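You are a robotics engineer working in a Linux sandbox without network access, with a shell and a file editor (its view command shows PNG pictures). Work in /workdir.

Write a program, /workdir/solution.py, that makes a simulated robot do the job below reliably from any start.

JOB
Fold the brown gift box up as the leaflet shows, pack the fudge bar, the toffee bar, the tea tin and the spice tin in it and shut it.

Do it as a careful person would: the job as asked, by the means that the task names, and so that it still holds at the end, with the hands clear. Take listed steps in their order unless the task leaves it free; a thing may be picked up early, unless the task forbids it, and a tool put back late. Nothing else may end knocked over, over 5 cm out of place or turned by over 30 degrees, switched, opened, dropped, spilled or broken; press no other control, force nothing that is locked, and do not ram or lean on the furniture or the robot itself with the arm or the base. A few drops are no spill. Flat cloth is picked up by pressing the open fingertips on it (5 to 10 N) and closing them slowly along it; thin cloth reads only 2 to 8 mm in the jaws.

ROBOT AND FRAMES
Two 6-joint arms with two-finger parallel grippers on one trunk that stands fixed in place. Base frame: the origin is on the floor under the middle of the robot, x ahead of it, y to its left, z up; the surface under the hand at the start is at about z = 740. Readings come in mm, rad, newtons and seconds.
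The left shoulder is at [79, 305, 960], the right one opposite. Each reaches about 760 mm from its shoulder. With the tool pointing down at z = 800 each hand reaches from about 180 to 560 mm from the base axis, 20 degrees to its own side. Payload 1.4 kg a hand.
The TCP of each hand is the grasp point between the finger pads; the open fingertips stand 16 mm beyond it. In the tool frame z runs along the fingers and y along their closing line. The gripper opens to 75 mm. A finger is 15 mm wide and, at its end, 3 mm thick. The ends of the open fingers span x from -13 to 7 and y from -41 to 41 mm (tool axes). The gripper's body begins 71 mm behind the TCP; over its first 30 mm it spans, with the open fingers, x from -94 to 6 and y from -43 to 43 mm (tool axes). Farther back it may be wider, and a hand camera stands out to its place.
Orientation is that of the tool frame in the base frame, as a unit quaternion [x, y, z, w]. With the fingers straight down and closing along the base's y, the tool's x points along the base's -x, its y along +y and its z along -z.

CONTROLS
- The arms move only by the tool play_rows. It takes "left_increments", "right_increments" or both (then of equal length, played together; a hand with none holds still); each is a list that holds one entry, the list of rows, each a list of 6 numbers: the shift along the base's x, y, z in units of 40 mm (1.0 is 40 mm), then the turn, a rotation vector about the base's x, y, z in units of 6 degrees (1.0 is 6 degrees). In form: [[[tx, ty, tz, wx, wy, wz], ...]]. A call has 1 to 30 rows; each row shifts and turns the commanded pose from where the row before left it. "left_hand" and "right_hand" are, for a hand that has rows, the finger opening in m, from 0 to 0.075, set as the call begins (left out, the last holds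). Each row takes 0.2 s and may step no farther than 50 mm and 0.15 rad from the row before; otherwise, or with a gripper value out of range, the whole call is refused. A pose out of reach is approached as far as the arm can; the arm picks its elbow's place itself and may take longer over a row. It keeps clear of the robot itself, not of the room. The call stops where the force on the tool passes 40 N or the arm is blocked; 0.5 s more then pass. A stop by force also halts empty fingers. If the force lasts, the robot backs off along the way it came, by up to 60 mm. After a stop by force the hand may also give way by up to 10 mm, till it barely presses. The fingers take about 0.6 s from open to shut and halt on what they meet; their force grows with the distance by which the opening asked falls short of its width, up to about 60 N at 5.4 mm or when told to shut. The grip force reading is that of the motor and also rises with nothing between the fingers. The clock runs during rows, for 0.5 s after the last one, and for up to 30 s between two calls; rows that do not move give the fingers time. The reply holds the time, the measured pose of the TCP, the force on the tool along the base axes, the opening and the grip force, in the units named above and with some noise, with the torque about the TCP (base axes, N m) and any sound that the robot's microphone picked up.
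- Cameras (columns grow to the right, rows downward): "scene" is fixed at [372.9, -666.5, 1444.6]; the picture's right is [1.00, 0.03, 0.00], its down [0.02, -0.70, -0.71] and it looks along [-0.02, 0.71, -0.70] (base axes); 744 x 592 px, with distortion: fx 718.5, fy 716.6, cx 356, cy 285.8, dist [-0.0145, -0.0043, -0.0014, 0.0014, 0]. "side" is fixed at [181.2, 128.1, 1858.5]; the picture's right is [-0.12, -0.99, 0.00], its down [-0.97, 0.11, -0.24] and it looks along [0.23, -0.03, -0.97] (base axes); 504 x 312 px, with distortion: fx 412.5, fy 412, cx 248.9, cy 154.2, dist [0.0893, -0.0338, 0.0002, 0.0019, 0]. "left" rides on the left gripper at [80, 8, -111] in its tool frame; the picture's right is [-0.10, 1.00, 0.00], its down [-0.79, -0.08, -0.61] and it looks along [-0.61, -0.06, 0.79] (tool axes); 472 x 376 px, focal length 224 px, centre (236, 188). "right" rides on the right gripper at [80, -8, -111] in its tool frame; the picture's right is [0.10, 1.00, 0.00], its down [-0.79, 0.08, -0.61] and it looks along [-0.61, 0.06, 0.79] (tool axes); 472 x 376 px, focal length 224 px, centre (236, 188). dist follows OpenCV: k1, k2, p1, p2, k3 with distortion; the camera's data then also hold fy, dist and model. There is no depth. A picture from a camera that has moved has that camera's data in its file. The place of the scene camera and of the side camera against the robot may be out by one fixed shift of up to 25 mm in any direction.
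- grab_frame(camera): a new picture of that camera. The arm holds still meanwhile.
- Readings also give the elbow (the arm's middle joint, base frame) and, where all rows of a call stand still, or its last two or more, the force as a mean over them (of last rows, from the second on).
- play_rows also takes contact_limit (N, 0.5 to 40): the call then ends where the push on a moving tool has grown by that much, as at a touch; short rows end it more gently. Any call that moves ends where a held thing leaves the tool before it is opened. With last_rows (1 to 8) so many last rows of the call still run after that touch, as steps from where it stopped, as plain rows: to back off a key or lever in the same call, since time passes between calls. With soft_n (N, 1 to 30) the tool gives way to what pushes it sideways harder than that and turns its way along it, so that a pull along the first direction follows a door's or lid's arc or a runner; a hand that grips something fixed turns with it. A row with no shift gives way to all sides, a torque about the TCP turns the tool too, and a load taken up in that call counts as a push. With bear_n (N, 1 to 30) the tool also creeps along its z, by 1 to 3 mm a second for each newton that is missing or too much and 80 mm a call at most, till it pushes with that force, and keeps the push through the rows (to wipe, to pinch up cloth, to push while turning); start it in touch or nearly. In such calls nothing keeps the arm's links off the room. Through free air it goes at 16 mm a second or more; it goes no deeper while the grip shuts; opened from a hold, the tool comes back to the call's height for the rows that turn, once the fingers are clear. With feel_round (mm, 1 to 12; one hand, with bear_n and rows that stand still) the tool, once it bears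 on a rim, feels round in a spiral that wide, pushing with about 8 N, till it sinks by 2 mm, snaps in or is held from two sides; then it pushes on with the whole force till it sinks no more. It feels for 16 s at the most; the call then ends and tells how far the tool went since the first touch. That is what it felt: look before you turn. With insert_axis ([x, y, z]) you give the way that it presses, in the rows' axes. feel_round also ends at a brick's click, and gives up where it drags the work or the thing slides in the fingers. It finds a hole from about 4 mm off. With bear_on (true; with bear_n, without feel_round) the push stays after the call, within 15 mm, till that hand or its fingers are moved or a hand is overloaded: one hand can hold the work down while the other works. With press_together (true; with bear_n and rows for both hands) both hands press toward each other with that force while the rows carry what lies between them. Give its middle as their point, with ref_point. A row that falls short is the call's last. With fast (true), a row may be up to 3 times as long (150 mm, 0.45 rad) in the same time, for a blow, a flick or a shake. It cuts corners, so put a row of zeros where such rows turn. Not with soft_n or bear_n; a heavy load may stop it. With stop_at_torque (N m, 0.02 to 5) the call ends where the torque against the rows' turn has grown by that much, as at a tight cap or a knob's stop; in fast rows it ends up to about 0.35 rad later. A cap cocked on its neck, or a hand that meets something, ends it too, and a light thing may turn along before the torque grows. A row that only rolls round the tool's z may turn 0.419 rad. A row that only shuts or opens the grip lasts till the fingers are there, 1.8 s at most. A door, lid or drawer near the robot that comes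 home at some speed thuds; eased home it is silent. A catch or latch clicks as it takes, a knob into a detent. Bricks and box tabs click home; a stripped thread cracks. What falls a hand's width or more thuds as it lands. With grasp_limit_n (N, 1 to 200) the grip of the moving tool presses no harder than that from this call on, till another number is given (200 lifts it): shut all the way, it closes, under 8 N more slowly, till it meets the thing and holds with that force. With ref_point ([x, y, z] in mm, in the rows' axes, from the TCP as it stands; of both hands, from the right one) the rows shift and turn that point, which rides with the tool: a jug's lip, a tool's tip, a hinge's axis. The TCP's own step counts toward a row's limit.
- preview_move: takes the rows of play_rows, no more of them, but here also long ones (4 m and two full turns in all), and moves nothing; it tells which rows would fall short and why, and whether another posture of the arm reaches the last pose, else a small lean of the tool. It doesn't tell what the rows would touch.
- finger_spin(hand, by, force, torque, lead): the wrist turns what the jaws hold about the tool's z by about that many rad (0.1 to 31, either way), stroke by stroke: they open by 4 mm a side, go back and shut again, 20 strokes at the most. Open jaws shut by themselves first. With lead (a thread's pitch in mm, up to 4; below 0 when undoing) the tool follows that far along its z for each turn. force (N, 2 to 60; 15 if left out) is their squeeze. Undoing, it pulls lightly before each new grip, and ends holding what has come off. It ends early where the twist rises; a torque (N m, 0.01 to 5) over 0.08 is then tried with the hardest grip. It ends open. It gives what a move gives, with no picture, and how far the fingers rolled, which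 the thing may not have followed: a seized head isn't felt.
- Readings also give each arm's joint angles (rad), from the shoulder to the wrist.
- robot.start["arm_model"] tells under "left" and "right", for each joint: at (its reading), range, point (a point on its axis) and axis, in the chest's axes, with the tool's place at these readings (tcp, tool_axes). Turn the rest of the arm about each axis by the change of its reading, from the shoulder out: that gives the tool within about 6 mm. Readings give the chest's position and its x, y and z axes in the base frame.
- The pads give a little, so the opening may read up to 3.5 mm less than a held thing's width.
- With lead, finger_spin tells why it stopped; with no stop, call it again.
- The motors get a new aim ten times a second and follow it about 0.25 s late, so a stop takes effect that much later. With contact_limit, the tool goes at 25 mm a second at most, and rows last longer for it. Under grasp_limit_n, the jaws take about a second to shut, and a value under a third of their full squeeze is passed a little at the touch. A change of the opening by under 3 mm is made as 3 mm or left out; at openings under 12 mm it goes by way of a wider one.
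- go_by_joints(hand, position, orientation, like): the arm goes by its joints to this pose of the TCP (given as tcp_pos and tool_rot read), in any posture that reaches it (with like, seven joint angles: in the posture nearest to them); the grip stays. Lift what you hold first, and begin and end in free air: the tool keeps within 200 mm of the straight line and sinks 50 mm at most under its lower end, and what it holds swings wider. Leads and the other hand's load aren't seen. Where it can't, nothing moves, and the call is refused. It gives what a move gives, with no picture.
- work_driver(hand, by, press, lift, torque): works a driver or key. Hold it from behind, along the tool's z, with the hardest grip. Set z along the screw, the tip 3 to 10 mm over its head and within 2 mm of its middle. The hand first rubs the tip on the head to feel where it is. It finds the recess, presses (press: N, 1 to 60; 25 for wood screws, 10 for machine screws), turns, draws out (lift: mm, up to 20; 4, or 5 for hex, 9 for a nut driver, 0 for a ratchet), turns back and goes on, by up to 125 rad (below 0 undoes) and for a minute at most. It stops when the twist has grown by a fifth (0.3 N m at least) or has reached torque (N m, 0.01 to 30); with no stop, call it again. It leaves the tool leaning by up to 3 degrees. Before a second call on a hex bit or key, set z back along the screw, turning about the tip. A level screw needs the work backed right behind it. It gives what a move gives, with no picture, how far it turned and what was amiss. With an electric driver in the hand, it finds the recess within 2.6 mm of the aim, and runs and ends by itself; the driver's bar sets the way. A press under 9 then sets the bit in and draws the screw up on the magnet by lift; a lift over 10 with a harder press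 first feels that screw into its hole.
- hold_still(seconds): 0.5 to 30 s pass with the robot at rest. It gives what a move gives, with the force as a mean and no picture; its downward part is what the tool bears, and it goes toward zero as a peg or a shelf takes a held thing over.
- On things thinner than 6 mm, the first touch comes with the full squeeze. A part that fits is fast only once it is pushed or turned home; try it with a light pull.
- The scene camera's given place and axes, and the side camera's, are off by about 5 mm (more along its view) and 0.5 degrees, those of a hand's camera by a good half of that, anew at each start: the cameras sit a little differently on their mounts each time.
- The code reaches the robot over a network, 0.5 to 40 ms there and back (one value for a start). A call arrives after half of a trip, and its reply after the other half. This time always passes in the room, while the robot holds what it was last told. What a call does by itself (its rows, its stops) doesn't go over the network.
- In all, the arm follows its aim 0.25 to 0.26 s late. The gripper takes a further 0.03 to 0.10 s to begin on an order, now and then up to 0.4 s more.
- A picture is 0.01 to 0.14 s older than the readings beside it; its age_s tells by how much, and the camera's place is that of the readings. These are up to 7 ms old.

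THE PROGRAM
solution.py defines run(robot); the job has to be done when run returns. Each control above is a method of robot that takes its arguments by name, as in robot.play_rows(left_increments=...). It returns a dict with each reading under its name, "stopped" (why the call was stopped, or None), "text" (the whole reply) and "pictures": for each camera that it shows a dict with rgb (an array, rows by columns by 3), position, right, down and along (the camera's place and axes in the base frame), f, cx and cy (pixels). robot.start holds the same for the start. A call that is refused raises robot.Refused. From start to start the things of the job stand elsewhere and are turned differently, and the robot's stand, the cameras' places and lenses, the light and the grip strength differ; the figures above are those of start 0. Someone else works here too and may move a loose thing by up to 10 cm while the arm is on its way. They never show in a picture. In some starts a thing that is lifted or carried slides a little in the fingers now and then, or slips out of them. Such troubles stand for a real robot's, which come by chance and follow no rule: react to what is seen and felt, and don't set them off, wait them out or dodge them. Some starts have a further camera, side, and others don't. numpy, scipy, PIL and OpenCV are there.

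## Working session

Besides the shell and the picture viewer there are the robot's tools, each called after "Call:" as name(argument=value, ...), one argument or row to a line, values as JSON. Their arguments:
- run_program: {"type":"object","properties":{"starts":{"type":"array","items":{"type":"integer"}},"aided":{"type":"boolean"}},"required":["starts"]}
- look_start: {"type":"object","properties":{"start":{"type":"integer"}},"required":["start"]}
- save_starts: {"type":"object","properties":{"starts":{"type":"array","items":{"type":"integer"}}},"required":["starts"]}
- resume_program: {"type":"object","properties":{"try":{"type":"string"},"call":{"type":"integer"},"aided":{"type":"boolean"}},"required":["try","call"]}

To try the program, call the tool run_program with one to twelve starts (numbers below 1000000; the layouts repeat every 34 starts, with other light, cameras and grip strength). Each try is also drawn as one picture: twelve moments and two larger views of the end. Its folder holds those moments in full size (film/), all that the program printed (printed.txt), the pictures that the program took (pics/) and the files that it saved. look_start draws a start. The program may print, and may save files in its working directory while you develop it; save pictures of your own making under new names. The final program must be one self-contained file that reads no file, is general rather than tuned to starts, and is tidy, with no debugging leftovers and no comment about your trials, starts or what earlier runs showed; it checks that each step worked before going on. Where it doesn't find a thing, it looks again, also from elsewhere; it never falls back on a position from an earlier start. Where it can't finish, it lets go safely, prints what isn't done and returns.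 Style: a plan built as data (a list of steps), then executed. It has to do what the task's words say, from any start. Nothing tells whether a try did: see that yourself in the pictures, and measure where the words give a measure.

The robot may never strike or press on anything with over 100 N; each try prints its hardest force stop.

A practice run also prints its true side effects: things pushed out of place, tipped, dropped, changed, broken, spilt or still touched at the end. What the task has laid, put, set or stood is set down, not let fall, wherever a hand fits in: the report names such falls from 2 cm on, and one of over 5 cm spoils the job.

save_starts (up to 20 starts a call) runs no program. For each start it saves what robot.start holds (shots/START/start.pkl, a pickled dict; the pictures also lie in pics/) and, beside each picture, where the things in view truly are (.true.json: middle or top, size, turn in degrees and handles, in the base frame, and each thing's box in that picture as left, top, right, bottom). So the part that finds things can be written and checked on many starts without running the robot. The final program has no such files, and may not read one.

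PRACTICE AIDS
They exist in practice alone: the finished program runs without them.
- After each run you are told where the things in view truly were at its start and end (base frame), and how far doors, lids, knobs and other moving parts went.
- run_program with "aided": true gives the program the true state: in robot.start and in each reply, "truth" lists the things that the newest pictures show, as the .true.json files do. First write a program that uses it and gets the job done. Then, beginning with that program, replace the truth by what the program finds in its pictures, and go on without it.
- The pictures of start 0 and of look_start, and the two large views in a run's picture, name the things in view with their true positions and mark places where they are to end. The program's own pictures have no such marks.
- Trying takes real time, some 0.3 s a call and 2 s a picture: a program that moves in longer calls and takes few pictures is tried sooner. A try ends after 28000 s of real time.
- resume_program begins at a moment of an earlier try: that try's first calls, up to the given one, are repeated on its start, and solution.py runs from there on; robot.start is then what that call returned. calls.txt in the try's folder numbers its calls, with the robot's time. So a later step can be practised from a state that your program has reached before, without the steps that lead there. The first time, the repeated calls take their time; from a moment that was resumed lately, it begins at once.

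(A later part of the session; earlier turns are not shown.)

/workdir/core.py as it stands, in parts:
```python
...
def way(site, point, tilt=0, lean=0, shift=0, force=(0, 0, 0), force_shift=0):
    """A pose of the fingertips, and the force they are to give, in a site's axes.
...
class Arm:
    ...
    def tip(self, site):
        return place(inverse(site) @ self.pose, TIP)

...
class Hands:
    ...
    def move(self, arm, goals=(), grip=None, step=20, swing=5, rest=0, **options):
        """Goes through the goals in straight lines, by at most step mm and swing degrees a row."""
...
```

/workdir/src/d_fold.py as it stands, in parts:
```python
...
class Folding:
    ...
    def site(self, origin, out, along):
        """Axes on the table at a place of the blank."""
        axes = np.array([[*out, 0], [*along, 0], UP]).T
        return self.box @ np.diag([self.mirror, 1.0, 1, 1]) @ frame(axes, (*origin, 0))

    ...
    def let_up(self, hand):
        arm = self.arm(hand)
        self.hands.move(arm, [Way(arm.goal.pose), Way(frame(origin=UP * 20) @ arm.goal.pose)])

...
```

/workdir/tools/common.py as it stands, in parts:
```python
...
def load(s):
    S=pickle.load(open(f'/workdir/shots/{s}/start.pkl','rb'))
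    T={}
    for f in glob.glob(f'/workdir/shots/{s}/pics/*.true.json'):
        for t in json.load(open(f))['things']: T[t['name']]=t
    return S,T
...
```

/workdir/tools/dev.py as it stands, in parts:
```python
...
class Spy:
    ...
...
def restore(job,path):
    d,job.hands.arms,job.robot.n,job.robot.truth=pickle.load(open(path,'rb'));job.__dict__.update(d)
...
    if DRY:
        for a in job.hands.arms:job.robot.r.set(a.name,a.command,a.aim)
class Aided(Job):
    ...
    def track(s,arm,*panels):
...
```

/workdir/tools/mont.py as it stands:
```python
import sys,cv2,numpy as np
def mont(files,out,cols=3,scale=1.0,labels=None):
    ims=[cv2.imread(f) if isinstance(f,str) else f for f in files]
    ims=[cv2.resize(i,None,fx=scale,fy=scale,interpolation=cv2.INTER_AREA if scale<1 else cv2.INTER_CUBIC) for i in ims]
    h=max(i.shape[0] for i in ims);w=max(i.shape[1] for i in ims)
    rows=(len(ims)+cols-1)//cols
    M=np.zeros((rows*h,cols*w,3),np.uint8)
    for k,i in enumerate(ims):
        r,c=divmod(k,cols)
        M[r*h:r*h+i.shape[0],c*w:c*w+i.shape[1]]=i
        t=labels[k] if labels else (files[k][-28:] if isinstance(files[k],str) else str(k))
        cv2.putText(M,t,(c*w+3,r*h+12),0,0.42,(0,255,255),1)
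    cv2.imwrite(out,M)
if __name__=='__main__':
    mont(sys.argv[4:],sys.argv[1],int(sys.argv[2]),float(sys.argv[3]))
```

```bash
cd /workdir; cat src/d_fold.py src/e_job.py; cat solution.py; cat tools/dev.py tools/build.sh tools/t.sh tools/dry.py
```

```text
# ---------------------------------------------------------------- folding

def ray(angle):
    return np.array([cos(angle), 0, sin(angle)])


def spring_back(angle):
    """The angle that a crease keeps after it has been folded so far."""
    return 0.585 * (angle - 12)


class Folding:
    """The hand work on the card. The work's axes: x away from the robot, y from the front wall toward the lid."""

    def site(self, origin, out, along):
        """Axes on the table at a place of the blank."""
        axes = np.array([[*out, 0], [*along, 0], UP]).T
        return self.box @ np.diag([self.mirror, 1.0, 1, 1]) @ frame(axes, (*origin, 0))

    def stand(self, x):
        """The pose in which the blank lies across in front of the robot, with the middle of its floor at x."""
        return on_table(x, -self.mirror * 100, 90 - 90 * self.mirror)

    def park(self, arm, height=100):
        self.hands.travel(arm, way(on_table(330, arm.side * 320, 90 - 70 * arm.side), (0, 0, 190), lean=20), height, grip=75)

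    def pry(self, arm, crease, width, rolls):
        """Raises the edge of a flat panel: one fingertip pins the card, the other bites the edge and rolls up."""
        move, foot = self.hands.move, width - 69

        def stance(roll, opening=75, press=0, brace=0, share=0.0):
            return way(crease, (foot, 0, CARD), roll, 0, opening / 2, (-brace, 0, -press), opening * share)

        move(arm, stance(-2.5), step=6)
        for first, (roll, bite) in zip((-2.5, *[0] * len(rolls)), rolls):
            share = 0.12 if first else 0.02
            move(arm, stance(first, 75, 22, 1, share), grip=75, swing=6)
            move(arm, [stance(first, 75, 22, 2, share), stance(first, 69, 22, bite / 2, share)], grip=0, grasp_limit_n=bite, rest=1)
            for angle in range(8, roll + 1, 8):
                goal = stance(angle, arm.width - 2, 22, bite / 2)
                if arm.width > width and arm.margin([goal]) > 3:
                    move(arm, goal, swing=2.7)
            move(arm, stance(np.degrees(np.arcsin(crease[:3, 0] @ arm.goal.pose[:3, 2])), 70, 22, 2), grip=70)
        move(arm, stance(0, 75, 0), swing=6, grip=75)

    def pinch(self, arm, crease, width, lean):
        """Shuts the jaws on a raised panel, which stands it up between them; tells how far up they hold it."""
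        low = 4 + 7 * sin(lean)
        self.hands.move(arm, [way(crease, (width - 30, 0, 12)), way(crease, (width / 2, 0, low + 5), lean=lean)], swing=6)
        self.hands.move(arm, way(crease, (width / 2, 0, low), lean=lean))
        self.hands.move(arm, [way(crease, (u * width, 0, low + z), lean=lean) for u, z in ((.5, 0), (.5, 0), (.4, 2), (.2, 6), (0, 12))],
                        grip=0, grasp_limit_n=200, rest=1)
        self.hands.move(arm, way(crease, (0, 0, arm.tip(crease)[2]), lean=lean, force=(0, 0, -4)))
        if not 1 < arm.width < 5:
            raise Trouble('the panel is not between the fingers')
        return arm.tip(crease)[2]

    def take_panel(self, hand, panel, origin, out, width, lean):
        """Pinches a panel, after prying it up if it lies flat; gives the hand's way for each angle of the fold."""
        arm, along = self.arm(hand), (0, -1 if hand == 'front' else 1) if out[0] else (-1, 0)
        self.hands.travel(arm, way(self.site(origin, out, along), (width - 32, 0, 60)), height=70, grip=75)
        self.track(arm, panel)
        for attempt in range(3):
            if self.angles[panel] > 15:
                break
            crease = self.site(origin, out, along)
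            self.hands.move(arm, way(crease, (width - 32, 0, 15)), step=15)
            self.pry(arm, crease, width, [(16, 12), (32, 10)][attempt > 0:])
            self.track(arm, panel)
        reach = self.pinch(arm, self.site(origin, out, along), width, lean)
        return lambda by, press=4: way(self.site(origin, out, along), (reach * cos(by), 0, reach * sin(by) + (press == 0) * 2),
                                       by - 90, lean, force=(0, 0, -press))

    def bring_blank(self, x):
        arm, bent = self.arm('lid'), self.take_panel('lid', 'near side', (-84, 35), (-1, 0), 51.4, 0)
        self.box = self.stand(x)
        self.hands.move(arm, bent(90, 0), step=15, swing=4)
        self.hands.move(arm, grip=75, rest=2)

    def fold_panel(self, hand, panel, origin, out, width, angle, lean, folded_at, left_at):
        """Folds a panel so far over that it stays about upright, and slides the blank to where it is needed next."""
        arm, bent = self.arm(hand), self.take_panel(hand, panel, origin, out, width, lean)
        self.box = self.stand(folded_at)
        self.hands.move(arm, bent(90, 0), step=15, swing=4)
        self.hands.move(arm, [bent(by) for by in np.linspace(90, angle, 6)], swing=6, rest=1)
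        path = [bent(by) for by in np.linspace(angle, 90, 4)]
        self.box = self.stand(left_at)
        self.hands.move(arm, [*path, bent(90, 0)], swing=7, step=15)
        self.hands.move(arm, grip=40, rest=2)
        self.angles[panel] = spring_back(angle)

    def hold_down(self, hand, y, tilt=30, lean=15):
        """Pins the card to the table with shut fingers that lean away from the other hand."""
        arm = self.arm(hand)
        site = self.site((0, y), (0, 1 if hand == 'front' else -1), (-1, 0))
        self.hands.travel(arm, way(site, (0, 0, 25), tilt, lean), height=80, grip=0)
        self.hands.move(arm, [way(site, (0, 0, 5), tilt, lean, force=(0, 0, -press)) for press in (0, 16)], step=8)

    def crease_over(self, hand, panel, origin, out, width, angle, lean):
        """Presses a raised panel over with the fingertips until it has reached an angle."""
        arm, radius = self.arm(hand), width - 11
        crease = self.site(origin, out, (0, -1 if hand == 'front' else 1) if out[0] else (-1, 0))
        corner = np.array([3, 0, CARD / 2 + 7 * sin(lean)])

        def against(by, push=0.0):
            return way(crease, radius * ray(by) + CARD / 2 * ray(by - 90) + corner, lean=lean, force=ray(by + 88) * push)

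        def reached():
            return heading((arm.tip(crease) - corner)[::2]) % 360 + 2

        rest, push = self.angles[panel], 9
        self.hands.travel(arm, way(crease, (width * cos(rest) + 18, 0, radius * sin(rest)), lean=lean), height=70, grip=0)
        self.hands.move(arm, [against(by, np.clip((by - rest) * 0.1, 0, 5)) for by in (85, 100, 115, 130)] + [against(138, push)], step=10)
        while reached() < angle - 3 and push < 24:
            print('   reached', round(reached()), round(push, 1), round(norm((arm.tip(crease) - corner)[::2])), file=self.robot.tr)
            push += 3
            self.hands.move(arm, against(min(angle, reached() + 6), push), rest=1)
        self.hands.move(arm, [against(by) for by in (135, 110, 80)], step=15)
        self.angles[panel] = spring_back(angle)

    def let_up(self, hand):
        arm = self.arm(hand)
        self.hands.move(arm, [Way(arm.goal.pose), Way(frame(origin=UP * 20) @ arm.goal.pose)])

    def fold_ear(self, hand, side, end):
        """Sweeps an ear round its crease, well past square. It is pushed low and far out, so that the side stays put."""
        arm, where = self.arm(hand), ('near', 'far')[side > 0]
        hinge = self.site((side * 85, end * 75.8), (-side, 0), (0, end))
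        ear, wall = min(0, self.angles[f"{where} {('front', 'back')[end > 0]} ear"]), self.angles[where + ' side']

        def sweep(angle, tilt, push=0.0):
            radius, inward, height = (np.interp(angle, (0, 40, 90, 140), v) for v in ((45, 46, 43, 40), (0, 2, 0, -3), (18, 20, 23, 23)))
            normal = np.array([cos(angle), -sin(angle), 0])
            point = (radius * sin(angle) + inward - 5 * cos(angle), radius * cos(angle) + np.interp(angle, (0, 30), (3, 7)), height)
            return way(hinge, point, np.interp(angle, (50, 130), (tilt, 0)), 36, force=normal * push)

        def outside(tilt):
            return way(hinge, (58 * sin(ear) - 40 * cos(wall) - 18, 58 * cos(ear) - 9, 18), tilt, 36)

        tilt = next((t for t in range(20, 0, -4) if arm.margin([outside(t)]) > 4), 0)
        self.hands.travel(arm, outside(tilt), height=70, grip=0)
        self.hands.move(arm, [sweep(angle, tilt, 0.5 + angle / 120) for angle in np.linspace(0, 166, 8)], step=18, rest=1)
        self.hands.move(arm, [sweep(angle, 0) for angle in range(135, 59, -25)], step=20)

    def lift_front(self):
        """Tips the blank onto its front wall, which the table then bends up far enough for a finger to get under it."""
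        arm, bent = self.arm('front'), self.take_panel('front', 'near side', (-84, -25), (-1, 0), 51.4, -5)
        crease, held = self.site((0, -79.1), (0, -1), (-1, 0)), bent(88, 3)
        path = [Way(crease @ frame(turn((0, 1, 0), angle)) @ inverse(crease) @ held.pose, held.wrench) for angle in range(0, 61, 15)]
        self.hands.move(arm, path, swing=7.5, rest=1)
        self.track(arm)
        self.hands.move(arm, path[-2::-1], swing=7.5)
        self.hands.move(arm, grip=40, rest=2)

    def roll_front(self):
        arm, where = self.arm('front'), ((0, -79.1), (0, -1), (-1, 0))
        self.hands.travel(arm, way(self.site(*where), (120, 0, 60), -45), height=80, grip=0)
        self.track(arm, 'front wall')
        self.hold_down('lid', 5)
        crease = self.site(*where)

        def fork(point, tilt, force=(0, 0, 0), opening=0):
            return way(crease, point, tilt, shift=opening / 2, force=force)

        def scoop(angle):
            return fork(88 * ray(angle), np.interp(angle, (40, 80), (-45, -30)), ray(angle + 90) * min(2, angle / 25))

        def over(bend, push):
            point = UP * 52.4 + 6.7 * ray(90 + min(bend, 100)) + 35 * ray(90 + bend) + CARD / 2 * ray(bend)
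            return fork(point, np.interp(bend, (100, 150), (-30, 0)), ray(180 + bend) * push, 50)

        self.hands.move(arm, way(crease, (112, 0, 14), -45))
        self.hands.move(arm, [scoop(angle) for angle in range(10, 71, 20)] + [fork((28, 0, 68), -30)], step=14)
        self.hands.move(arm, grip=50, rest=1)
        self.hands.move(arm, over(0, 2.5))
        self.hands.move(arm, [over(bend, 4.5 + bend / 100) for bend in range(25, 151, 25)], step=6, swing=4)
        import dev;dev.checkpoint(self,'sq')
        self.hands.move(arm, way(crease, (-12, 0, 18)), step=5)
        self.hands.move(arm, way(crease, (-8, 0, 18)), grip=0, grasp_limit_n=30, step=2, rest=6)
        self.robot.grab_frame(arm.name)
        self.hands.move(arm, way(crease, (-4, 0, 18)), grip=0, grasp_limit_n=200, step=2, rest=6)
        self.robot.grab_frame(arm.name)
        self.hands.move(arm, grip=45, rest=2)
        self.hands.move(arm, way(crease, (-4, 0, 10)), step=5)
        self.hands.move(arm, grip=0, rest=6)
        self.track(arm)
        self.hands.move(arm, grip=40, rest=2)


class Job(Folding):
    def __init__(self, robot):
        self.robot, self.hands = robot, Hands(robot)
        self.angles = {}

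    def arm(self, hand):
        return self.hands.arms[(hand == 'lid') != (self.mirror > 0)]
import sys; sys.path.insert(0,'/workdir/tools')
from dev import *
def run(robot):
    j=Aided(robot)
    try:
        restore(j,'/workdir/runs/036_start13/ck_d.pkl')
        j.roll_front();j.park(j.arm('front'));j.let_up('lid');j.track(j.arm('front'));checkpoint(j,'e')
    finally:j.robot.save()
"""development harness round core.py"""
import sys,os,pickle;sys.path[:0]=['/workdir/tools','/workdir']
import numpy as np,core,lib1
from core import *
from common import PIV
DRY=sys.argv[0].endswith('dry.py')
def caller():
    f=sys._getframe();o=[]
    while f:
        if f.f_code.co_filename.endswith(('core.py','solution.py')) and f.f_code.co_name not in('move','run','execute'):o.append(f.f_code.co_name[:9]+(':%d'%f.f_lineno if not o else ''))
        f=f.f_back
    return '<'.join(o[:2])
class Spy:
    def __init__(s,robot):
        s.r=robot;s.start=dict(robot.start);s.Refused=robot.Refused;s.truth={};s.log=[];s.errs=[];s.n=0;s.note(robot.start);s.last=robot.start;s.job=None;s.prev={};s.tr=open('trace.txt','w',buffering=1)
        s.start.setdefault('arm_model',pickle.load(open('/workdir/shots/0/start.pkl','rb'))['arm_model'])
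    def note(s,r):
        for t in r.get('truth',[]): s.truth[t['name'].replace('brown gift box ','')]=t
    def state(s):
        if 'brown gift box' not in s.truth:return ''
        b=s.truth['brown gift box'];D={'B':(*map(int,b['centre']),int(b['yaw']),b['tilt'])}
        D.update({''.join(w[0] for w in n.split()):round(t['now']) for n,t in sorted(s.truth.items()) if 'now' in t})
        ch={k:v for k,v in D.items() if np.abs(np.subtract(v,s.prev.get(k,0))).max()>1.5};s.prev.update(ch)
        return ' '.join(f'{k}:{v}'.replace(' ','') for k,v in ch.items())
    def play_rows(s,**k):
        r=s.r.play_rows(**k);s.n+=1;s.note(r);s.last=r;h='left' if 'left_increments' in k else 'right'
        a=[x for x in s.job.hands.arms if x.name==h][0];a.take(r);e=place(a.pose,TIP)-place(a.goal.pose,TIP)
        s.errs.append((h,a.aim,a.joints,a.sense,a.bias,a.goal.wrench,caller()))
        extra=[l[:150] for l in r['text'].split('\n') if not l.startswith(('left_','right_','chest','time_s','stops so')) and 'joints allow' not in l]
        f=lambda v:','.join('%d'%round(x) for x in v)
        print(f"{s.n} t{r['time_s']:.0f} {caller()} {h[0]} e{f(e)} F{f(r[h+'_contact_force'])} w{r[h+'_width']:.0f}",s.state(),*extra,file=s.tr)
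        return r
    def grab_frame(s,camera):
        r=s.r.grab_frame(camera=camera);s.n+=1;s.note(r)
        s.log.append(dict(tag='%d'%s.n,cam=camera,pic=r['pictures'][camera],last={k:v for k,v in s.last.items() if k not in('pictures','truth')},truth=dict(s.truth)));s.seen=r.get('truth',[]);return r
    def go_by_joints(s,**k):s.n+=1;s.last=s.r.go_by_joints(**k);return s.last
    def hold_still(s,**k):s.n+=1;s.last=s.r.hold_still(**k);s.note(s.last);return s.last
    def save(s):pickle.dump(dict(log=s.log,errs=s.errs),open('log.pkl','wb'))
    def box(s):
        class B:last=dict(truth=s.seen);truth=s.truth
        return lib1.tbox(B,740)
def checkpoint(job,tag):
    spy=job.robot;d={k:v for k,v in job.__dict__.items() if k not in('robot','hands')}
    pickle.dump((d,job.hands.arms,spy.n,spy.truth),open(f'ck_{tag}.pkl','wb'));print('== checkpoint',tag,'call',spy.n,file=spy.tr)
def restore(job,path):
    d,job.hands.arms,job.robot.n,job.robot.truth=pickle.load(open(path,'rb'));job.__dict__.update(d)
    for a in job.hands.arms:a.bias=np.zeros(6);a.sent=getattr(a,'sent',None)
    if DRY:
        for a in job.hands.arms:job.robot.r.set(a.name,a.command,a.aim)
class Aided(Job):
    def __init__(s,robot):
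        spy=Spy(robot);super().__init__(spy);spy.job=s
    def cal(s):
        key='/workdir/tmp/cal_%d_%d.pkl'%tuple(np.round(np.array(s.robot.start['left_tcp_pos'][:2])*10))
        if os.path.exists(key):
          D=pickle.load(open(key,'rb'))
          for a in s.hands.arms:
            x=lib1.calib(lib1.Kin(s.robot.start['arm_model'][a.name],np.array(s.robot.start['chest position'])),a.name,[o for o in D if o[0]==a.name])
            a.offsets=np.radians(x[:6]);a.shift=x[12:15];a.restart()
        else: assert DRY
        s.robot.grab_frame('side');s.box=s.robot.box();s.mirror=1 if s.box[1,1]>0 else -1
    def track(s,arm,*panels):
        if DRY:
            for e in product(('near','far'),('front','back')):s.angles.setdefault('%s %s ear'%e,-40)
            for p in panels:s.angles[p]=s.angles.get(p,-16)+16
            return
        for c in(arm.name,'side','scene'):s.robot.grab_frame(c)
        s.box=s.robot.box()
        for n,t in s.robot.truth.items():
            if 'now' in t:s.angles[n.replace('lid ','').replace('right','far' if s.mirror>0 else 'near').replace('left','near' if s.mirror>0 else 'far')]=t['now']
        print('   look',s.robot.state(),file=s.robot.tr)
cat /workdir/src/*.py > /workdir/core.py
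#!/bin/sh
# trace of the last run: t.sh from to
d=$(ls -d /workdir/runs/* | tail -1); sed -n "${1:-1},${2:-999}p" $d/trace.txt | sed -e 's/<take_pane//; s/<fold_pane//'
"""dry run of solution.py with a kinematic fake robot: python dry.py start ; prints margins under thresholds"""
import sys,os;sys.path[:0]=['/workdir/tools','/workdir']
from lib1 import *
from common import load
import dev
class Fake:
    class Refused(Exception):pass
    def __init__(s,n):
        s.start,Tr=load(n);s.start['truth']=list(Tr.values());s.st={k:v for k,v in s.start.items() if k!='pictures'};s.st['text']='time_s';s.st['stopped']=None
        s.k={h:Kin(s.start['arm_model'][h],np.array(s.start['chest position'])) for h in H};s.W={}
        s.c={h:T(Ro.from_quat(s.st[h+'_tool_rot']).as_matrix(),s.st[h+'_tcp_pos']) for h in H}
    def q(s,h):return np.array(s.st[h+'_joint angles'])[Kin.IDX]
    def set(s,h,c,q):
        s.c[h]=c;s.st[h+'_joint angles']=list(np.insert(q,2,0));s.st[h+'_tcp_pos']=list(c[:3,3]);s.st[h+'_tool_rot']=list(Ro.from_matrix(c[:3,:3]).as_quat())
    def warn(s,kind,v,lim,*a):
        k=(dev.caller(),kind)
        if v<lim and v<s.W.get(k,(1e9,))[0]:s.W[k]=(round(float(v)),*a)
    def play_rows(s,**kw):
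        s.st=dict(s.st);h,o=H if 'left_increments' in kw else H[::-1];q=s.q(h);rows=kw[h+'_increments'][0]
        if h+'_hand' in kw:
            g=kw.get('grasp_limit_n');s.st[h+'_width']=kw[h+'_hand']*1000 or (0 if g is None else 66 if g<13 else 2.2 if g==200 else 9 if g>=30 else 46)
        tr={n:cKDTree(v) for n,v in parts(s.k[o],s.q(o),o,s.st[o+'_width']).items()}
        for i,r in enumerate(rows):
            assert np.linalg.norm(r[:3])<1.25 and np.linalg.norm(r[3:])<1.43
            s.c[h]=T(Ro.from_rotvec(np.radians(r[3:])*6).as_matrix()@s.c[h][:3,:3],s.c[h][:3,3]+np.array(r[:3])*40);q,e=s.k[h].ik(s.c[h],q)
            m=np.degrees(np.minimum(q-s.k[h].rng[:,0],s.k[h].rng[:,1]-q));s.warn('joint',m.min()-e,4,h,'J%d'%(m.argmin()+1))
            if i%2 and i<len(rows)-1:continue
            pp=parts(s.k[h],q,h,s.st[h+'_width'])
            d=min((tr[n].query(v,distance_upper_bound=80)[0].min()-22*((m=='cam')+(n=='cam')),m,n) for m,v in pp.items() for n in tr);s.warn('arms',d[0],35,h,*d[1:])
            for n,v in pp.items():s.warn('chest',np.hypot(np.maximum(v[:,0]-150,0),np.maximum(abs(v[:,2]-822)-30,0)).min()-25*(n=='cam'),28,h,n)
        s.set(h,s.c[h],q);s.st['time_s']+=.2*len(rows)+.5
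        return s.st
    def hold_still(s,seconds):return s.st
    def grab_frame(s,camera):return dict(pictures=s.start['pictures'],truth=s.start['truth'])
if __name__=='__main__':
    os.chdir('/workdir/tmp');import solution;F=Fake(int(sys.argv[1]))
    try:solution.run(F)
    finally:
        for k,v in F.W.items():print('WARN',*k,*v)
        print('time',round(F.st['time_s']))
```

```bash
cd /workdir; sh tools/t.sh; ls runs | tail -3; ls runs/037_start13 runs/037_start13/*/; cat runs/037_start13/calls.txt | tail -20
```

```text
179 t226 travel:285<roll_fron r e-1,0,2 F0,0,-2 w40 B:(381,-98,742,0,0) fw:25 lbe:88 lfe:87 ls:89 rbe:84 rfe:86 rs:75
180 t230 travel:286<roll_fron r e-3,1,-4 F0,1,2 w0 
   look 
184 t234 travel:286<hold_down l e-2,2,-4 F-1,1,2 w0 
185 t236 hold_down:385<roll_fron l e1,-3,3 F0,1,20 w0 
186 t238 roll_fron:460 r e-1,4,5 F0,-2,4 w0 
187 t241 roll_fron:461 r e-1,-4,-3 F3,-3,0 w0 fw:63 iw:4 wt:5
188 t242 roll_fron:462 r e-2,-8,-5 F1,-2,0 w49 fw:79 lfe:89
189 t243 roll_fron:463 r e-2,2,-3 F1,-2,-2 w49 fw:88 rfe:89
190 t247 roll_fron:464 r e-1,-5,1 F-3,1,5 w50 iw:60 rs:90 wt:98
== checkpoint sq call 190
191 t248 roll_fron:466 r e0,7,1 F-3,-1,2 w50 iw:45 wt:89
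192 t251 roll_fron:467 r e1,1,0 F2,0,0 w20 iw:75
194 t253 roll_fron:469 r e1,1,1 F4,2,1 w8 fw:90 iw:110 wt:70
196 t254 roll_fron:471 r e1,1,1 F4,1,-1 w44 
197 t255 roll_fron:472 r e-2,0,-1 F-1,0,3 w44 
198 t257 roll_fron:473 r e-2,0,-2 F0,-1,3 w8 
   look 
202 t258 roll_fron:475 r e-3,0,-3 F2,0,0 w40 
203 t259 travel:285<park r e-4,-1,1 F0,-1,-3 w40 
204 t262 travel:286<park r e-3,2,-2 F2,1,1 w75 
205 t264 let_up:411 l e-6,1,-4 F3,-2,-3 w0 fw:51 iw:64 wt:52
   look 
== checkpoint e call 208
035_start13
036_start13
037_start13
runs/037_start13:
calls.txt
ck_e.pkl
ck_sq.pkl
film
film.png
log.pkl
pics
printed.txt
solution.py
trace.txt

runs/037_start13/film/:
00_151s.png
01_160s.png
02_168s.png
03_188s.png
04_199s.png
05_211s.png
06_222s.png
07_230s.png
08_243s.png
09_257s.png
10_264s.png
11_264s.png

runs/037_start13/pics/:
217_right.json
217_right.png
218_side.json
218_side.png
219_scene.json
219_scene.png
230_right.json
230_right.png
232_right.json
232_right.png
237_right.json
237_right.png
238_side.json
238_side.png
239_scene.json
239_scene.png
244_right.json
244_right.png
245_side.json
245_side.png
246_scene.json
246_scene.png
189 242.8 s play_rows
190 247.4 s play_rows
191 248.5 s play_rows
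192 250.7 s play_rows
193 250.7 s grab_frame
194 252.8 s play_rows
195 252.8 s grab_frame
196 254.1 s play_rows
197 255.0 s play_rows
198 257.0 s play_rows
199 257.0 s grab_frame
200 257.0 s grab_frame
201 257.0 s grab_frame
202 258.1 s play_rows
203 259.2 s play_rows
204 262.0 s play_rows
205 263.6 s play_rows
206 263.6 s grab_frame
207 263.6 s grab_frame
208 263.6 s grab_frame
```

```bash
cd /workdir; cat tools/v.py tools/common.py; python - <<'E'
import pickle,json
L=pickle.load(open('/workdir/runs/037_start13/log.pkl','rb'))
for k,t in L['log'][-1]['truth'].items(): print(k,{a:b for a,b in t.items() if a!='name'})
E
```

```text
import sys,glob,pickle; sys.path.insert(0,'/workdir/tools')
from mont import mont
import numpy as np,cv2
from common import proj
run=sorted(glob.glob('/workdir/runs/*'))[-1]
cams=sys.argv[1].split(',');sl=eval('np.s_['+sys.argv[2]+']') if len(sys.argv)>2 else np.s_[:]
L=[l for l in pickle.load(open(run+'/log.pkl','rb'))['log'] if l['cam'] in cams]
L=list(np.array(L,object)[sl])
ims=[]
for l in L:
    im=l['pic']['rgb'][...,::-1]
    if l['cam'] in('scene','side'):
        c=np.array(l['truth']['brown gift box']['centre'])+[0,0,40];u=proj(l['pic'],c);k=np.linalg.norm(c-l['pic']['position'])/l['pic']['f']*1.0
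        im=cv2.warpAffine(im,np.array([[k,0,236-k*u[0]],[0,k,140-k*u[1]]]),(472,280),flags=cv2.INTER_CUBIC)
    ims.append(im[:280].copy())
mont(ims,'/workdir/tmp/m.png',int(sys.argv[3]) if len(sys.argv)>3 else 3,float(sys.argv[4]) if len(sys.argv)>4 else 1,[l['tag']+' %.0f'%l['last']['time_s'] for l in L])
import json,glob,pickle,numpy as np,cv2
def load(s):
    S=pickle.load(open(f'/workdir/shots/{s}/start.pkl','rb'))
    T={}
    for f in glob.glob(f'/workdir/shots/{s}/pics/*.true.json'):
        for t in json.load(open(f))['things']: T[t['name']]=t
    return S,T
PIV={'back wall':(0,79.1),'front wall':(0,-79.1),'inner wall':(0,-136.8),'left back ear':(-110.3,75.8),'left front ear':(-110.3,-75.7),'left lid wing':(-79.5,204.5),'left side':(-84,0),'lid':(0,130.1),'lid flap':(0,278.2),'right back ear':(110.3,75.8),'right front ear':(110.3,-75.7),'right lid wing':(79.5,204.5),'right side':(84,0),'wall top':(0,-130.1)}
def boxpose(T):
    A=[(0,0)];B=[T['brown gift box']['centre'][:2]]
    for n,p in PIV.items():
        if 'brown gift box '+n in T: A.append(p);B.append(T['brown gift box '+n]['pivot'][:2])
    A=np.array(A,float);B=np.array(B,float);a=A-A.mean(0);b=B-B.mean(0)
    th=np.arctan2((a[:,0]*b[:,1]-a[:,1]*b[:,0]).sum(),(a*b).sum())
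    R=np.array([[np.cos(th),-np.sin(th)],[np.sin(th),np.cos(th)]])
    return B.mean(0)-R@A.mean(0),th
def proj(c,P):
    P=np.asarray(P,float)-c['position']
    z=P@np.asarray(c['along']);x=P@np.asarray(c['right'])/z;y=P@np.asarray(c['down'])/z
    if 'dist' in c:
        k1,k2,p1,p2,k3=c['dist'];r=x*x+y*y;g=1+k1*r+k2*r*r+k3*r**3
        x,y=x*g+2*p1*x*y+p2*(r+2*x*x),y*g+p1*(r+2*y*y)+2*p2*x*y
    return np.stack([c['cx']+c['f']*x,c['cy']+c.get('fy',c['f'])*y],-1)
brown gift box {'centre': [381.0, -99.0, 742.0], 'size': [168.0, 158.0, 3.0], 'yaw': 0.0, 'tilt': 0, 'foot_top_z': [740.0, 743.0]}
fudge bar {'centre': [650.0, 379.0, 751.0], 'size': [62.0, 44.0, 22.0], 'yaw': 25.0, 'tilt': 0, 'foot_top_z': [740.0, 762.0]}
inside {'top': [381.0, -97.0, 743.0], 'size': [141.0, 121.0], 'yaw': 0.0}
toffee bar {'centre': [364.0, -323.0, 751.0], 'size': [62.0, 44.0, 22.0], 'yaw': 94.0, 'tilt': 0, 'foot_top_z': [740.0, 762.0]}
tea tin {'centre': [434.0, 304.0, 751.0], 'size': [51.0, 51.0, 23.0], 'yaw': -145.0, 'tilt': 0, 'foot_top_z': [740.0, 763.0]}
spice tin {'centre': [551.0, -225.0, 751.0], 'size': [51.0, 51.0, 23.0], 'yaw': 171.0, 'tilt': 0, 'foot_top_z': [740.0, 763.0]}
inner wall {'centre': [381.0, -184.0, 794.0], 'handles': [[381.0, -167.0, 798.0]], 'moves': 'turns', 'axis': [-1.0, 0.0, 0.0], 'pivot': [381.0, -208.0, 788.0], 'now': 63.6, 'shut_open': [90.0, 0.0]}
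wall top {'centre': [381.0, -209.0, 785.0], 'moves': 'turns', 'axis': [-1.0, 0.0, 0.0], 'pivot': [381.0, -210.0, 781.0], 'now': 51.6, 'shut_open': [90.0, 0.0]}
front wall {'centre': [381.0, -194.0, 762.0], 'moves': 'turns', 'axis': [-1.0, 0.0, 0.0], 'pivot': [381.0, -178.0, 741.0], 'now': 51.4, 'shut_open': [90.0, 0.0]}
right front ear {'centre': [436.0, -176.0, 767.0], 'handles': [[413.0, -177.0, 763.0]], 'moves': 'turns', 'axis': [0.0, 0.0, -1.0], 'pivot': [465.0, -175.0, 768.0], 'now': 87.8, 'shut_open': [90.0, 0.0]}
left front ear {'centre': [326.0, -175.0, 767.0], 'handles': [[349.0, -176.0, 757.0]], 'moves': 'turns', 'axis': [0.0, 0.0, 1.0], 'pivot': [297.0, -174.0, 768.0], 'now': 88.7, 'shut_open': [90.0, 0.0]}
left side {'centre': [297.0, -99.0, 767.0], 'moves': 'turns', 'axis': [0.0, 1.0, 0.0], 'pivot': [297.0, -99.0, 742.0], 'now': 90.1, 'shut_open': [90.0, 0.0]}
right side {'centre': [465.0, -99.0, 767.0], 'moves': 'turns', 'axis': [0.0, -1.0, 0.0], 'pivot': [465.0, -99.0, 742.0], 'now': 90.1, 'shut_open': [90.0, 0.0]}
left back ear {'centre': [326.0, -22.0, 767.0], 'handles': [[348.0, -22.0, 757.0]], 'moves': 'turns', 'axis': [0.0, 0.0, -1.0], 'pivot': [297.0, -23.0, 768.0], 'now': 88.3, 'shut_open': [90.0, 0.0]}
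back wall {'centre': [382.0, 6.0, 741.0], 'moves': 'turns', 'axis': [1.0, 0.0, 0.0], 'pivot': [381.0, -20.0, 742.0], 'now': -0.0, 'shut_open': [90.0, 0.0]}
left lid wing {'centre': [282.0, 110.0, 742.0], 'handles': [[267.0, 122.0, 742.0]], 'moves': 'turns', 'axis': [0.0, 1.0, 0.0], 'pivot': [302.0, 107.0, 741.0], 'now': 0.0, 'shut_open': [90.0, 0.0]}
lid {'centre': [381.0, 106.0, 741.0], 'moves': 'turns', 'axis': [1.0, 0.0, 0.0], 'pivot': [381.0, 32.0, 741.0], 'now': 0.0, 'shut_open': [90.0, 0.0]}
right back ear {'centre': [437.0, -20.0, 767.0], 'handles': [[415.0, -18.0, 763.0]], 'moves': 'turns', 'axis': [0.0, 0.0, 1.0], 'pivot': [465.0, -24.0, 768.0], 'now': 83.9, 'shut_open': [90.0, 0.0]}
lid flap {'centre': [382.0, 201.0, 742.0], 'handles': [[382.0, 215.0, 742.0]], 'moves': 'turns', 'axis': [1.0, 0.0, 0.0], 'pivot': [382.0, 180.0, 741.0], 'now': 0.1, 'shut_open': [90.0, 0.0]}
right lid wing {'centre': [485.0, 108.0, 742.0], 'handles': [[501.0, 120.0, 742.0]], 'moves': 'turns', 'axis': [0.0, -1.0, 0.0], 'pivot': [466.0, 105.0, 742.0], 'now': 0.2, 'shut_open': [90.0, 0.0]}
```

```bash
cd /workdir; python - <<'E'
import cv2,numpy as np
d='runs/037_start13/pics/'
ims=[cv2.imread(d+n) for n in ('230_right.png','232_right.png')]
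a=np.hstack([cv2.resize(i[60:330,60:420],None,fx=2,fy=2,interpolation=cv2.INTER_CUBIC) for i in ims])
cv2.imwrite('tmp/m.png',a)
E
```

```text
(no output)
```

View /workdir/tmp/m.png

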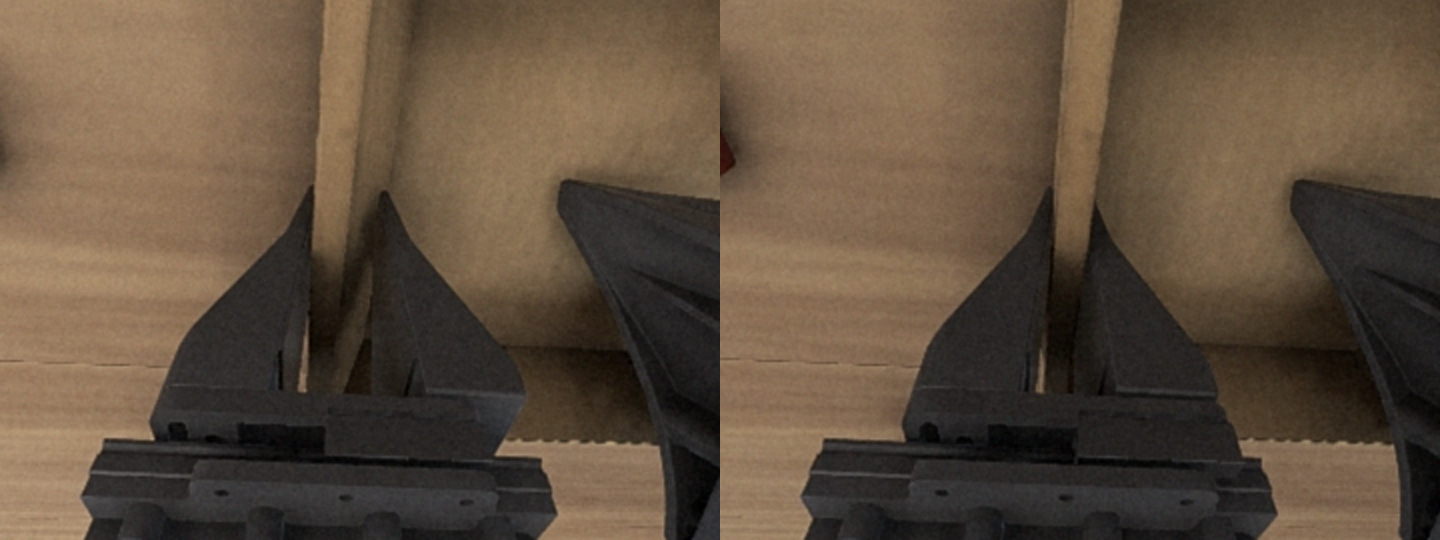

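```bash
cd /workdir; python - <<'E'
import pickle,json
L=pickle.load(open('/workdir/runs/037_start13/log.pkl','rb'))['log']
for l in L:
  if l['tag'] in('193','195','199','206'):
    print(l['tag'],{k:(t.get('now'),t.get('pivot'),t['centre']) for k,t in l['truth'].items() if k in('inner wall','wall top','front wall','brown gift box')})
    if l['tag']=='195':print(l['last']['text']); print(l['last'].keys())
E
cat runs/037_start13/printed.txt | tail -5
```

```text
193 {'brown gift box': (None, None, [381.0, -98.0, 741.0]), 'inner wall': (75.1, [381.0, -172.0, 793.0], [381.0, -164.0, 769.0]), 'wall top': (87.8, [381.0, -178.0, 792.0], [381.0, -175.0, 793.0]), 'front wall': (89.1, [381.0, -178.0, 741.0], [381.0, -178.0, 767.0])}
195 {'brown gift box': (None, None, [381.0, -98.0, 741.0]), 'inner wall': (110.3, [381.0, -171.0, 795.0], [381.0, -171.0, 770.0]), 'wall top': (69.8, [381.0, -178.0, 793.0], [381.0, -174.0, 794.0]), 'front wall': (90.0, [381.0, -178.0, 741.0], [381.0, -178.0, 767.0])}
time_s: 252.8
left_tcp_pos: [367.2, -87.8, 760.4]
left_tool_rot: [-0.059, 0.953, -0.271, 0.118]
left_contact_force: [-0.4, 0.4, 18.3]
left_mean force: [-0.18, 0.92, 18.17]
left_ft_torque: [-0.02, 0.11, -0.03]
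left_width: 0.0
left_grip_force: 43.6
left_joint angles: [0.768, 0.789, 0.0, 1.805, -0.028, 1.386, 0.946]
left_elbow: [208.9, 156.0, 1145.9]
right_tcp_pos: [379.2, -166.9, 775.5]
right_tool_rot: [0.018, 0.999, 0.022, 0.021]
right_contact_force: [4.4, 2.1, 0.8]
right_mean force: [4.73, 1.35, 0.92]
right_ft_torque: [-0.32, 0.3, 0.14]
right_width: 8.4
right_grip_force: 55.9
right_joint angles: [0.337, 0.628, 0.0, 1.85, 0.607, 1.546, 0.374]
right_elbow: [224.8, -242.0, 1173.9]
right joints allow a turn about the tool's z of: [1.745, -2.443]
chest position: [-0.2, 0.1, 959.9]
chest axes: [[1.0, 0.0, 0.0002], [0.0, 1.0, -0.0001], [-0.0002, 0.0001, 1.0]]
dict_keys(['stopped', 'text', 'time_s', 'left_tcp_pos', 'left_tool_rot', 'left_contact_force', 'left_mean force', 'left_ft_torque', 'left_width', 'left_grip_force', 'left_joint angles', 'left_elbow', 'right_tcp_pos', 'right_tool_rot', 'right_contact_force', 'right_mean force', 'right_ft_torque', 'right_width', 'right_grip_force', 'right_joint angles', 'right_elbow', "right joints allow a turn about the tool's z of", 'chest position', 'chest axes'])
199 {'brown gift box': (None, None, [381.0, -99.0, 741.0]), 'inner wall': (109.5, [381.0, -171.0, 795.0], [381.0, -172.0, 770.0]), 'wall top': (70.7, [381.0, -178.0, 793.0], [381.0, -175.0, 794.0]), 'front wall': (89.9, [381.0, -178.0, 741.0], [381.0, -178.0, 767.0])}
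206 {'brown gift box': (None, None, [381.0, -99.0, 742.0]), 'inner wall': (63.6, [381.0, -208.0, 788.0], [381.0, -184.0, 794.0]), 'wall top': (51.6, [381.0, -210.0, 781.0], [381.0, -209.0, 785.0]), 'front wall': (51.4, [381.0, -178.0, 741.0], [381.0, -194.0, 762.0])}
```

```bash
cd /workdir; python - <<'E'
import cv2,numpy as np
d='runs/037_start13/film/'
ims=[cv2.imread(d+n) for n in ('09_257s.png','10_264s.png','11_264s.png')]
print([i.shape for i in ims])
cv2.imwrite('tmp/m.png',ims[2])
E
```

```text
[(400, 640, 3), (400, 640, 3), (400, 640, 3)]
```

View /workdir/tmp/m.png

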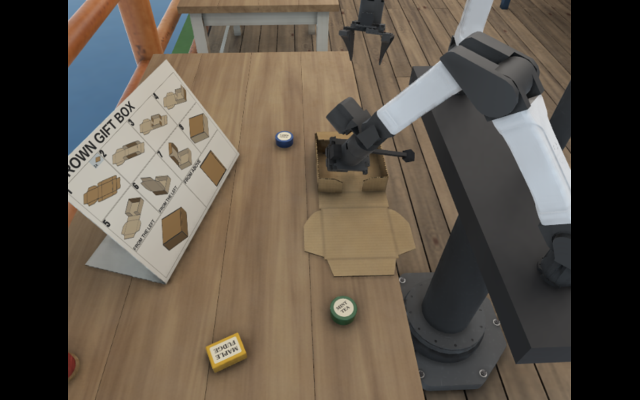

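```bash
cd /workdir; cat > solution.py <<'E'
import sys; sys.path.insert(0,'/workdir/tools')
from dev import *
def run(robot):
    j=Aided(robot)
    def say():
        T=j.robot.truth;print('     ',[T[k]['now'] for k in('front wall','wall top','inner wall')],T['inner wall']['centre'],round(arm.width,1),j.hands.reply['right_grip_force'],arm.tip(crease).round(1),file=j.robot.tr)
    try:
        restore(j,'/workdir/runs/037_start13/ck_sq.pkl')
        arm=j.arm('front');crease=j.site((0, -79.1), (0, -1), (-1, 0));move=j.hands.move
        move(arm, way(crease, (-12, 0, 18)), step=5)
        for g,x in((17,-9),(14,-8),(11,-6),(8,-4),(5,-3)):
            move(arm, way(crease, (x, 0, 14)), grip=g,grasp_limit_n=200, rest=3);say()
        move(arm,grip=16,rest=2);say()
        move(arm, way(crease, (-4, 0, 62)),step=10);say()
        move(arm,grip=3,rest=3)
        move(arm, way(crease, (-4, 0, 54)),step=4);say()
        for f in(8,14,20,26):
            move(arm, way(crease, (-4, 0, 53),force=(0,0,-f)),rest=1);say()
        move(arm, [way(crease, (-4, 0, 53)),way(crease, (-4, 0, 80))]);say()
        j.let_up('lid');j.track(arm);say()
    finally:j.robot.save()
E
```

```text
(no output)
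```

Call:
resume_program(
  try="037_start13",
  call=190,
  aided=true,
)

```text
start 13: the program crashed; ended at 253 s after 5 calls; force stops 0; side effects: none; picture: runs/038_start13/film.png
truly, at the start (base frame, mm): brown gift box middle [456.0, 40.0, 741.0], turned -44.0 degrees; fudge bar middle [650.0, 379.0, 751.0], turned 25.0 degrees; brown gift box inside top [457.0, 41.0, 743.0], turned -44.0 degrees; toffee bar middle [365.0, -286.0, 751.0], turned 74.0 degrees; tea tin middle [437.0, 303.0, 751.0], turned -140.0 degrees; spice tin middle [550.0, -225.0, 751.0], turned 171.0 degrees; brown gift box inner wall middle [343.0, -77.0, 741.0], turned to -0.0 degrees (shut 90.0, open 0.0); brown gift box wall top middle [363.0, -57.0, 741.0], turned to -0.0 degrees (shut 90.0, open 0.0); brown gift box front wall middle [383.0, -36.0, 741.0], turned to -0.0 degrees (shut 90.0, open 0.0); brown gift box right front ear middle [462.0, -112.0, 741.0], turned to -0.0 degrees (shut 90.0, open 0.0); brown gift box left front ear middle [304.0, 40.0, 741.0], turned to -0.0 degrees (shut 90.0, open 0.0); brown gift box left side middle [377.0, 116.0, 741.0], turned to -0.0 degrees (shut 90.0, open 0.0); brown gift box right side middle [535.0, -36.0, 741.0], turned to -0.0 degrees (shut 90.0, open 0.0); brown gift box left back ear middle [449.0, 191.0, 741.0], turned to 0.0 degrees (shut 90.0, open 0.0); brown gift box back wall middle [528.0, 115.0, 741.0], turned to -0.0 degrees (shut 90.0, open 0.0); brown gift box left lid wing middle [528.0, 258.0, 741.0], turned to 0.0 degrees (shut 90.0, open 0.0)
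truly, at the end (base frame, mm): brown gift box middle [381.0, -99.0, 742.0], turned 0.0 degrees; fudge bar middle [650.0, 379.0, 751.0], turned 25.0 degrees; brown gift box inside top [381.0, -97.0, 743.0], turned 0.0 degrees; toffee bar middle [364.0, -323.0, 751.0], turned 94.0 degrees; tea tin middle [434.0, 304.0, 751.0], turned -145.0 degrees; spice tin middle [551.0, -225.0, 751.0], turned 171.0 degrees; brown gift box inner wall middle [381.0, -171.0, 770.0], turned to 108.5 degrees (shut 90.0, open 0.0); brown gift box front wall middle [381.0, -178.0, 767.0], turned to 89.8 degrees (shut 90.0, open 0.0); brown gift box wall top middle [381.0, -175.0, 794.0], turned to 69.7 degrees (shut 90.0, open 0.0); brown gift box left front ear middle [326.0, -174.0, 767.0], turned to 89.6 degrees (shut 90.0, open 0.0); brown gift box right front ear middle [436.0, -175.0, 767.0], turned to 89.6 degrees (shut 90.0, open 0.0); brown gift box left back ear middle [326.0, -22.0, 767.0], turned to 88.3 degrees (shut 90.0, open 0.0); brown gift box left side middle [297.0, -98.0, 767.0], turned to 90.1 degrees (shut 90.0, open 0.0); brown gift box right back ear middle [437.0, -20.0, 767.0], turned to 83.9 degrees (shut 90.0, open 0.0); brown gift box back wall middle [381.0, 6.0, 742.0], turned to -0.0 degrees (shut 90.0, open 0.0); brown gift box right side middle [465.0, -99.0, 767.0], turned to 90.1 degrees (shut 90.0, open 0.0)
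truly, parts that move: brown gift box inner wall turns from 90 (shut) to 0 (open) degrees: -0 at the start, -0 to 108.5 on the way, 108.5 at the end; brown gift box wall top turns from 90 (shut) to 0 (open) degrees: -0 at the start, -0 to 97.5 on the way, 69.7 at the end; brown gift box front wall turns from 90 (shut) to 0 (open) degrees: -0 at the start, -0 to 89.8 on the way, 89.8 at the end; brown gift box right front ear turns from 90 (shut) to 0 (open) degrees: -0 at the start, -0 to 89.6 on the way, 89.6 at the end; brown gift box left front ear turns from 90 (shut) to 0 (open) degrees: -0 at the start, -0 to 89.6 on the way, 89.6 at the end; brown gift box left side turns from 90 (shut) to 0 (open) degrees: -0 at the start, -0 to 90.1 on the way, 90.1 at the end; brown gift box right side turns from 90 (shut) to 0 (open) degrees: -0 at the start, -0 to 90.1 on the way, 90.1 at the end; brown gift box left back ear turns from 90 (shut) to 0 (open) degrees: 0 at the start, 0 to 88.3 on the way, 88.3 at the end
Traceback (most recent call last):
  File "solution.py", line 12, in run
    move(arm, way(crease, (x, 0, 14)), grip=g,grasp_limit_n=200, rest=3);say()
    ~~~~^^^^^^^^^^^^^^^^^^^^^^^^^^^^^^^^^^^^^^^^^^^^^^^^^^^^^^^^^^^^^^^^
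  File "/workdir/core.py", line 259, in move
    raise Trouble(f'the {arm.name} hand was held up')
core.Trouble: the right hand was held up
```

```bash
cd /workdir; sh tools/t.sh
```

```text
191 t248  r e0,7,2 F-4,-2,3 w50 B:(381,-98,741,0,0) fw:88 iw:45 lbe:88 lfe:90 ls:90 rbe:84 rfe:90 rs:90 wt:90
192 t250  r e0,1,5 F1,-1,7 w20 iw:69 wt:92
      [89.2, 92.1, 68.9] [381.0, -163.0, 769.0] 19.8 28.2 [-10.3   0.2  19.4]
193 t251  r e0,2,6 F2,-2,5 w18 fw:90 iw:80 wt:84
      [89.6, 83.8, 80.4] [381.0, -164.0, 769.0] 17.8 31.5 [-10.    0.2  19.6]
194 t252  r e-2,-2,5 F0,0,1 w11 iw:108 wt:70 stopped in row 3 (right hand): the held thing left the tool; the commanded pose is now the measured one
```

```bash
cd /workdir; cat > solution.py <<'E'
import sys; sys.path.insert(0,'/workdir/tools')
from dev import *
def run(robot):
    j=Aided(robot)
    def say():
        T=j.robot.truth;print('     ',[T[k]['now'] for k in('front wall','wall top','inner wall')],T['inner wall']['centre'],round(arm.width,1),j.hands.reply['right_grip_force'],arm.tip(crease).round(1),file=j.robot.tr)
    def move(*a,**k):
        try:j.hands.move(*a,**k)
        except Trouble:pass
    try:
        restore(j,'/workdir/runs/037_start13/ck_sq.pkl')
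        arm=j.arm('front');crease=j.site((0, -79.1), (0, -1), (-1, 0))
        move(arm, way(crease, (-12, 0, 18)), step=5)
        for g,x in((14,-8),(11,-6)):
            move(arm, way(crease, (x, 0, 14)), grip=g,grasp_limit_n=200, rest=3);say()
        move(arm,grip=22,rest=2);say()
        move(arm, way(crease, (-4, 0, 66)),step=10);say()
        move(arm,grip=3,rest=3);say()
        move(arm, way(crease, (-4, 0, 54)),step=4);say()
        for f in(8,14,20,26):
            move(arm, way(crease, (-4, 0, 53),force=(0,0,-f)),rest=1);say()
        move(arm, [way(crease, (-4, 0, 53)),way(crease, (-4, 0, 80))]);say()
        j.let_up('lid');j.track(arm);say()
    finally:j.robot.save()
E
```

```text
(no output)
```

Call:
resume_program(
  try="037_start13",
  call=190,
  aided=true,
)

```text
start 13: the program ran to its end; ended at 265 s after 17 calls; force stops 0; side effects: none; picture: runs/039_start13/film.png
truly, at the start (base frame, mm): brown gift box middle [456.0, 40.0, 741.0], turned -44.0 degrees; fudge bar middle [650.0, 379.0, 751.0], turned 25.0 degrees; brown gift box inside top [457.0, 41.0, 743.0], turned -44.0 degrees; toffee bar middle [365.0, -286.0, 751.0], turned 74.0 degrees; tea tin middle [437.0, 303.0, 751.0], turned -140.0 degrees; spice tin middle [550.0, -225.0, 751.0], turned 171.0 degrees; brown gift box inner wall middle [343.0, -77.0, 741.0], turned to -0.0 degrees (shut 90.0, open 0.0); brown gift box wall top middle [363.0, -57.0, 741.0], turned to -0.0 degrees (shut 90.0, open 0.0); brown gift box front wall middle [383.0, -36.0, 741.0], turned to -0.0 degrees (shut 90.0, open 0.0); brown gift box right front ear middle [462.0, -112.0, 741.0], turned to -0.0 degrees (shut 90.0, open 0.0); brown gift box left front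 ear middle [304.0, 40.0, 741.0], turned to -0.0 degrees (shut 90.0, open 0.0); brown gift box left side middle [377.0, 116.0, 741.0], turned to -0.0 degrees (shut 90.0, open 0.0); brown gift box right side middle [535.0, -36.0, 741.0], turned to -0.0 degrees (shut 90.0, open 0.0); brown gift box left back ear middle [449.0, 191.0, 741.0], turned to 0.0 degrees (shut 90.0, open 0.0); brown gift box back wall middle [528.0, 115.0, 741.0], turned to -0.0 degrees (shut 90.0, open 0.0); brown gift box left lid wing middle [528.0, 258.0, 741.0], turned to 0.0 degrees (shut 90.0, open 0.0)
truly, at the end (base frame, mm): brown gift box middle [381.0, -98.0, 742.0], turned 0.0 degrees; fudge bar middle [650.0, 379.0, 751.0], turned 25.0 degrees; brown gift box inside top [381.0, -97.0, 743.0], turned 0.0 degrees; toffee bar middle [364.0, -323.0, 751.0], turned 94.0 degrees; tea tin middle [434.0, 304.0, 751.0], turned -145.0 degrees; spice tin middle [551.0, -225.0, 751.0], turned 171.0 degrees; brown gift box wall top middle [381.0, -174.0, 792.0], turned to 92.7 degrees (shut 90.0, open 0.0); brown gift box front wall middle [381.0, -178.0, 767.0], turned to 89.5 degrees (shut 90.0, open 0.0); brown gift box inner wall middle [381.0, -171.0, 767.0], turned to 86.5 degrees (shut 90.0, open 0.0); brown gift box right front ear middle [436.0, -175.0, 767.0], turned to 89.6 degrees (shut 90.0, open 0.0); brown gift box left front ear middle [326.0, -174.0, 767.0], turned to 89.6 degrees (shut 90.0, open 0.0); brown gift box right side middle [465.0, -99.0, 767.0], turned to 90.1 degrees (shut 90.0, open 0.0); brown gift box left side middle [297.0, -98.0, 767.0], turned to 90.1 degrees (shut 90.0, open 0.0); brown gift box right back ear middle [437.0, -20.0, 767.0], turned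 to 83.9 degrees (shut 90.0, open 0.0); brown gift box left back ear middle [326.0, -22.0, 767.0], turned to 88.3 degrees (shut 90.0, open 0.0); brown gift box back wall middle [381.0, 6.0, 742.0], turned to -0.0 degrees (shut 90.0, open 0.0)
truly, parts that move: brown gift box inner wall turns from 90 (shut) to 0 (open) degrees: -0 at the start, -0 to 100.8 on the way, 86.5 at the end; brown gift box wall top turns from 90 (shut) to 0 (open) degrees: -0 at the start, -0 to 97.5 on the way, 92.7 at the end; brown gift box front wall turns from 90 (shut) to 0 (open) degrees: -0 at the start, -0 to 89.6 on the way, 89.5 at the end; brown gift box right front ear turns from 90 (shut) to 0 (open) degrees: -0 at the start, -0 to 89.6 on the way, 89.6 at the end; brown gift box left front ear turns from 90 (shut) to 0 (open) degrees: -0 at the start, -0 to 89.6 on the way, 89.6 at the end; brown gift box left side turns from 90 (shut) to 0 (open) degrees: -0 at the start, -0 to 90.1 on the way, 90.1 at the end; brown gift box right side turns from 90 (shut) to 0 (open) degrees: -0 at the start, -0 to 90.1 on the way, 90.1 at the end; brown gift box left back ear turns from 90 (shut) to 0 (open) degrees: 0 at the start, 0 to 88.3 on the way, 88.3 at the end
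```

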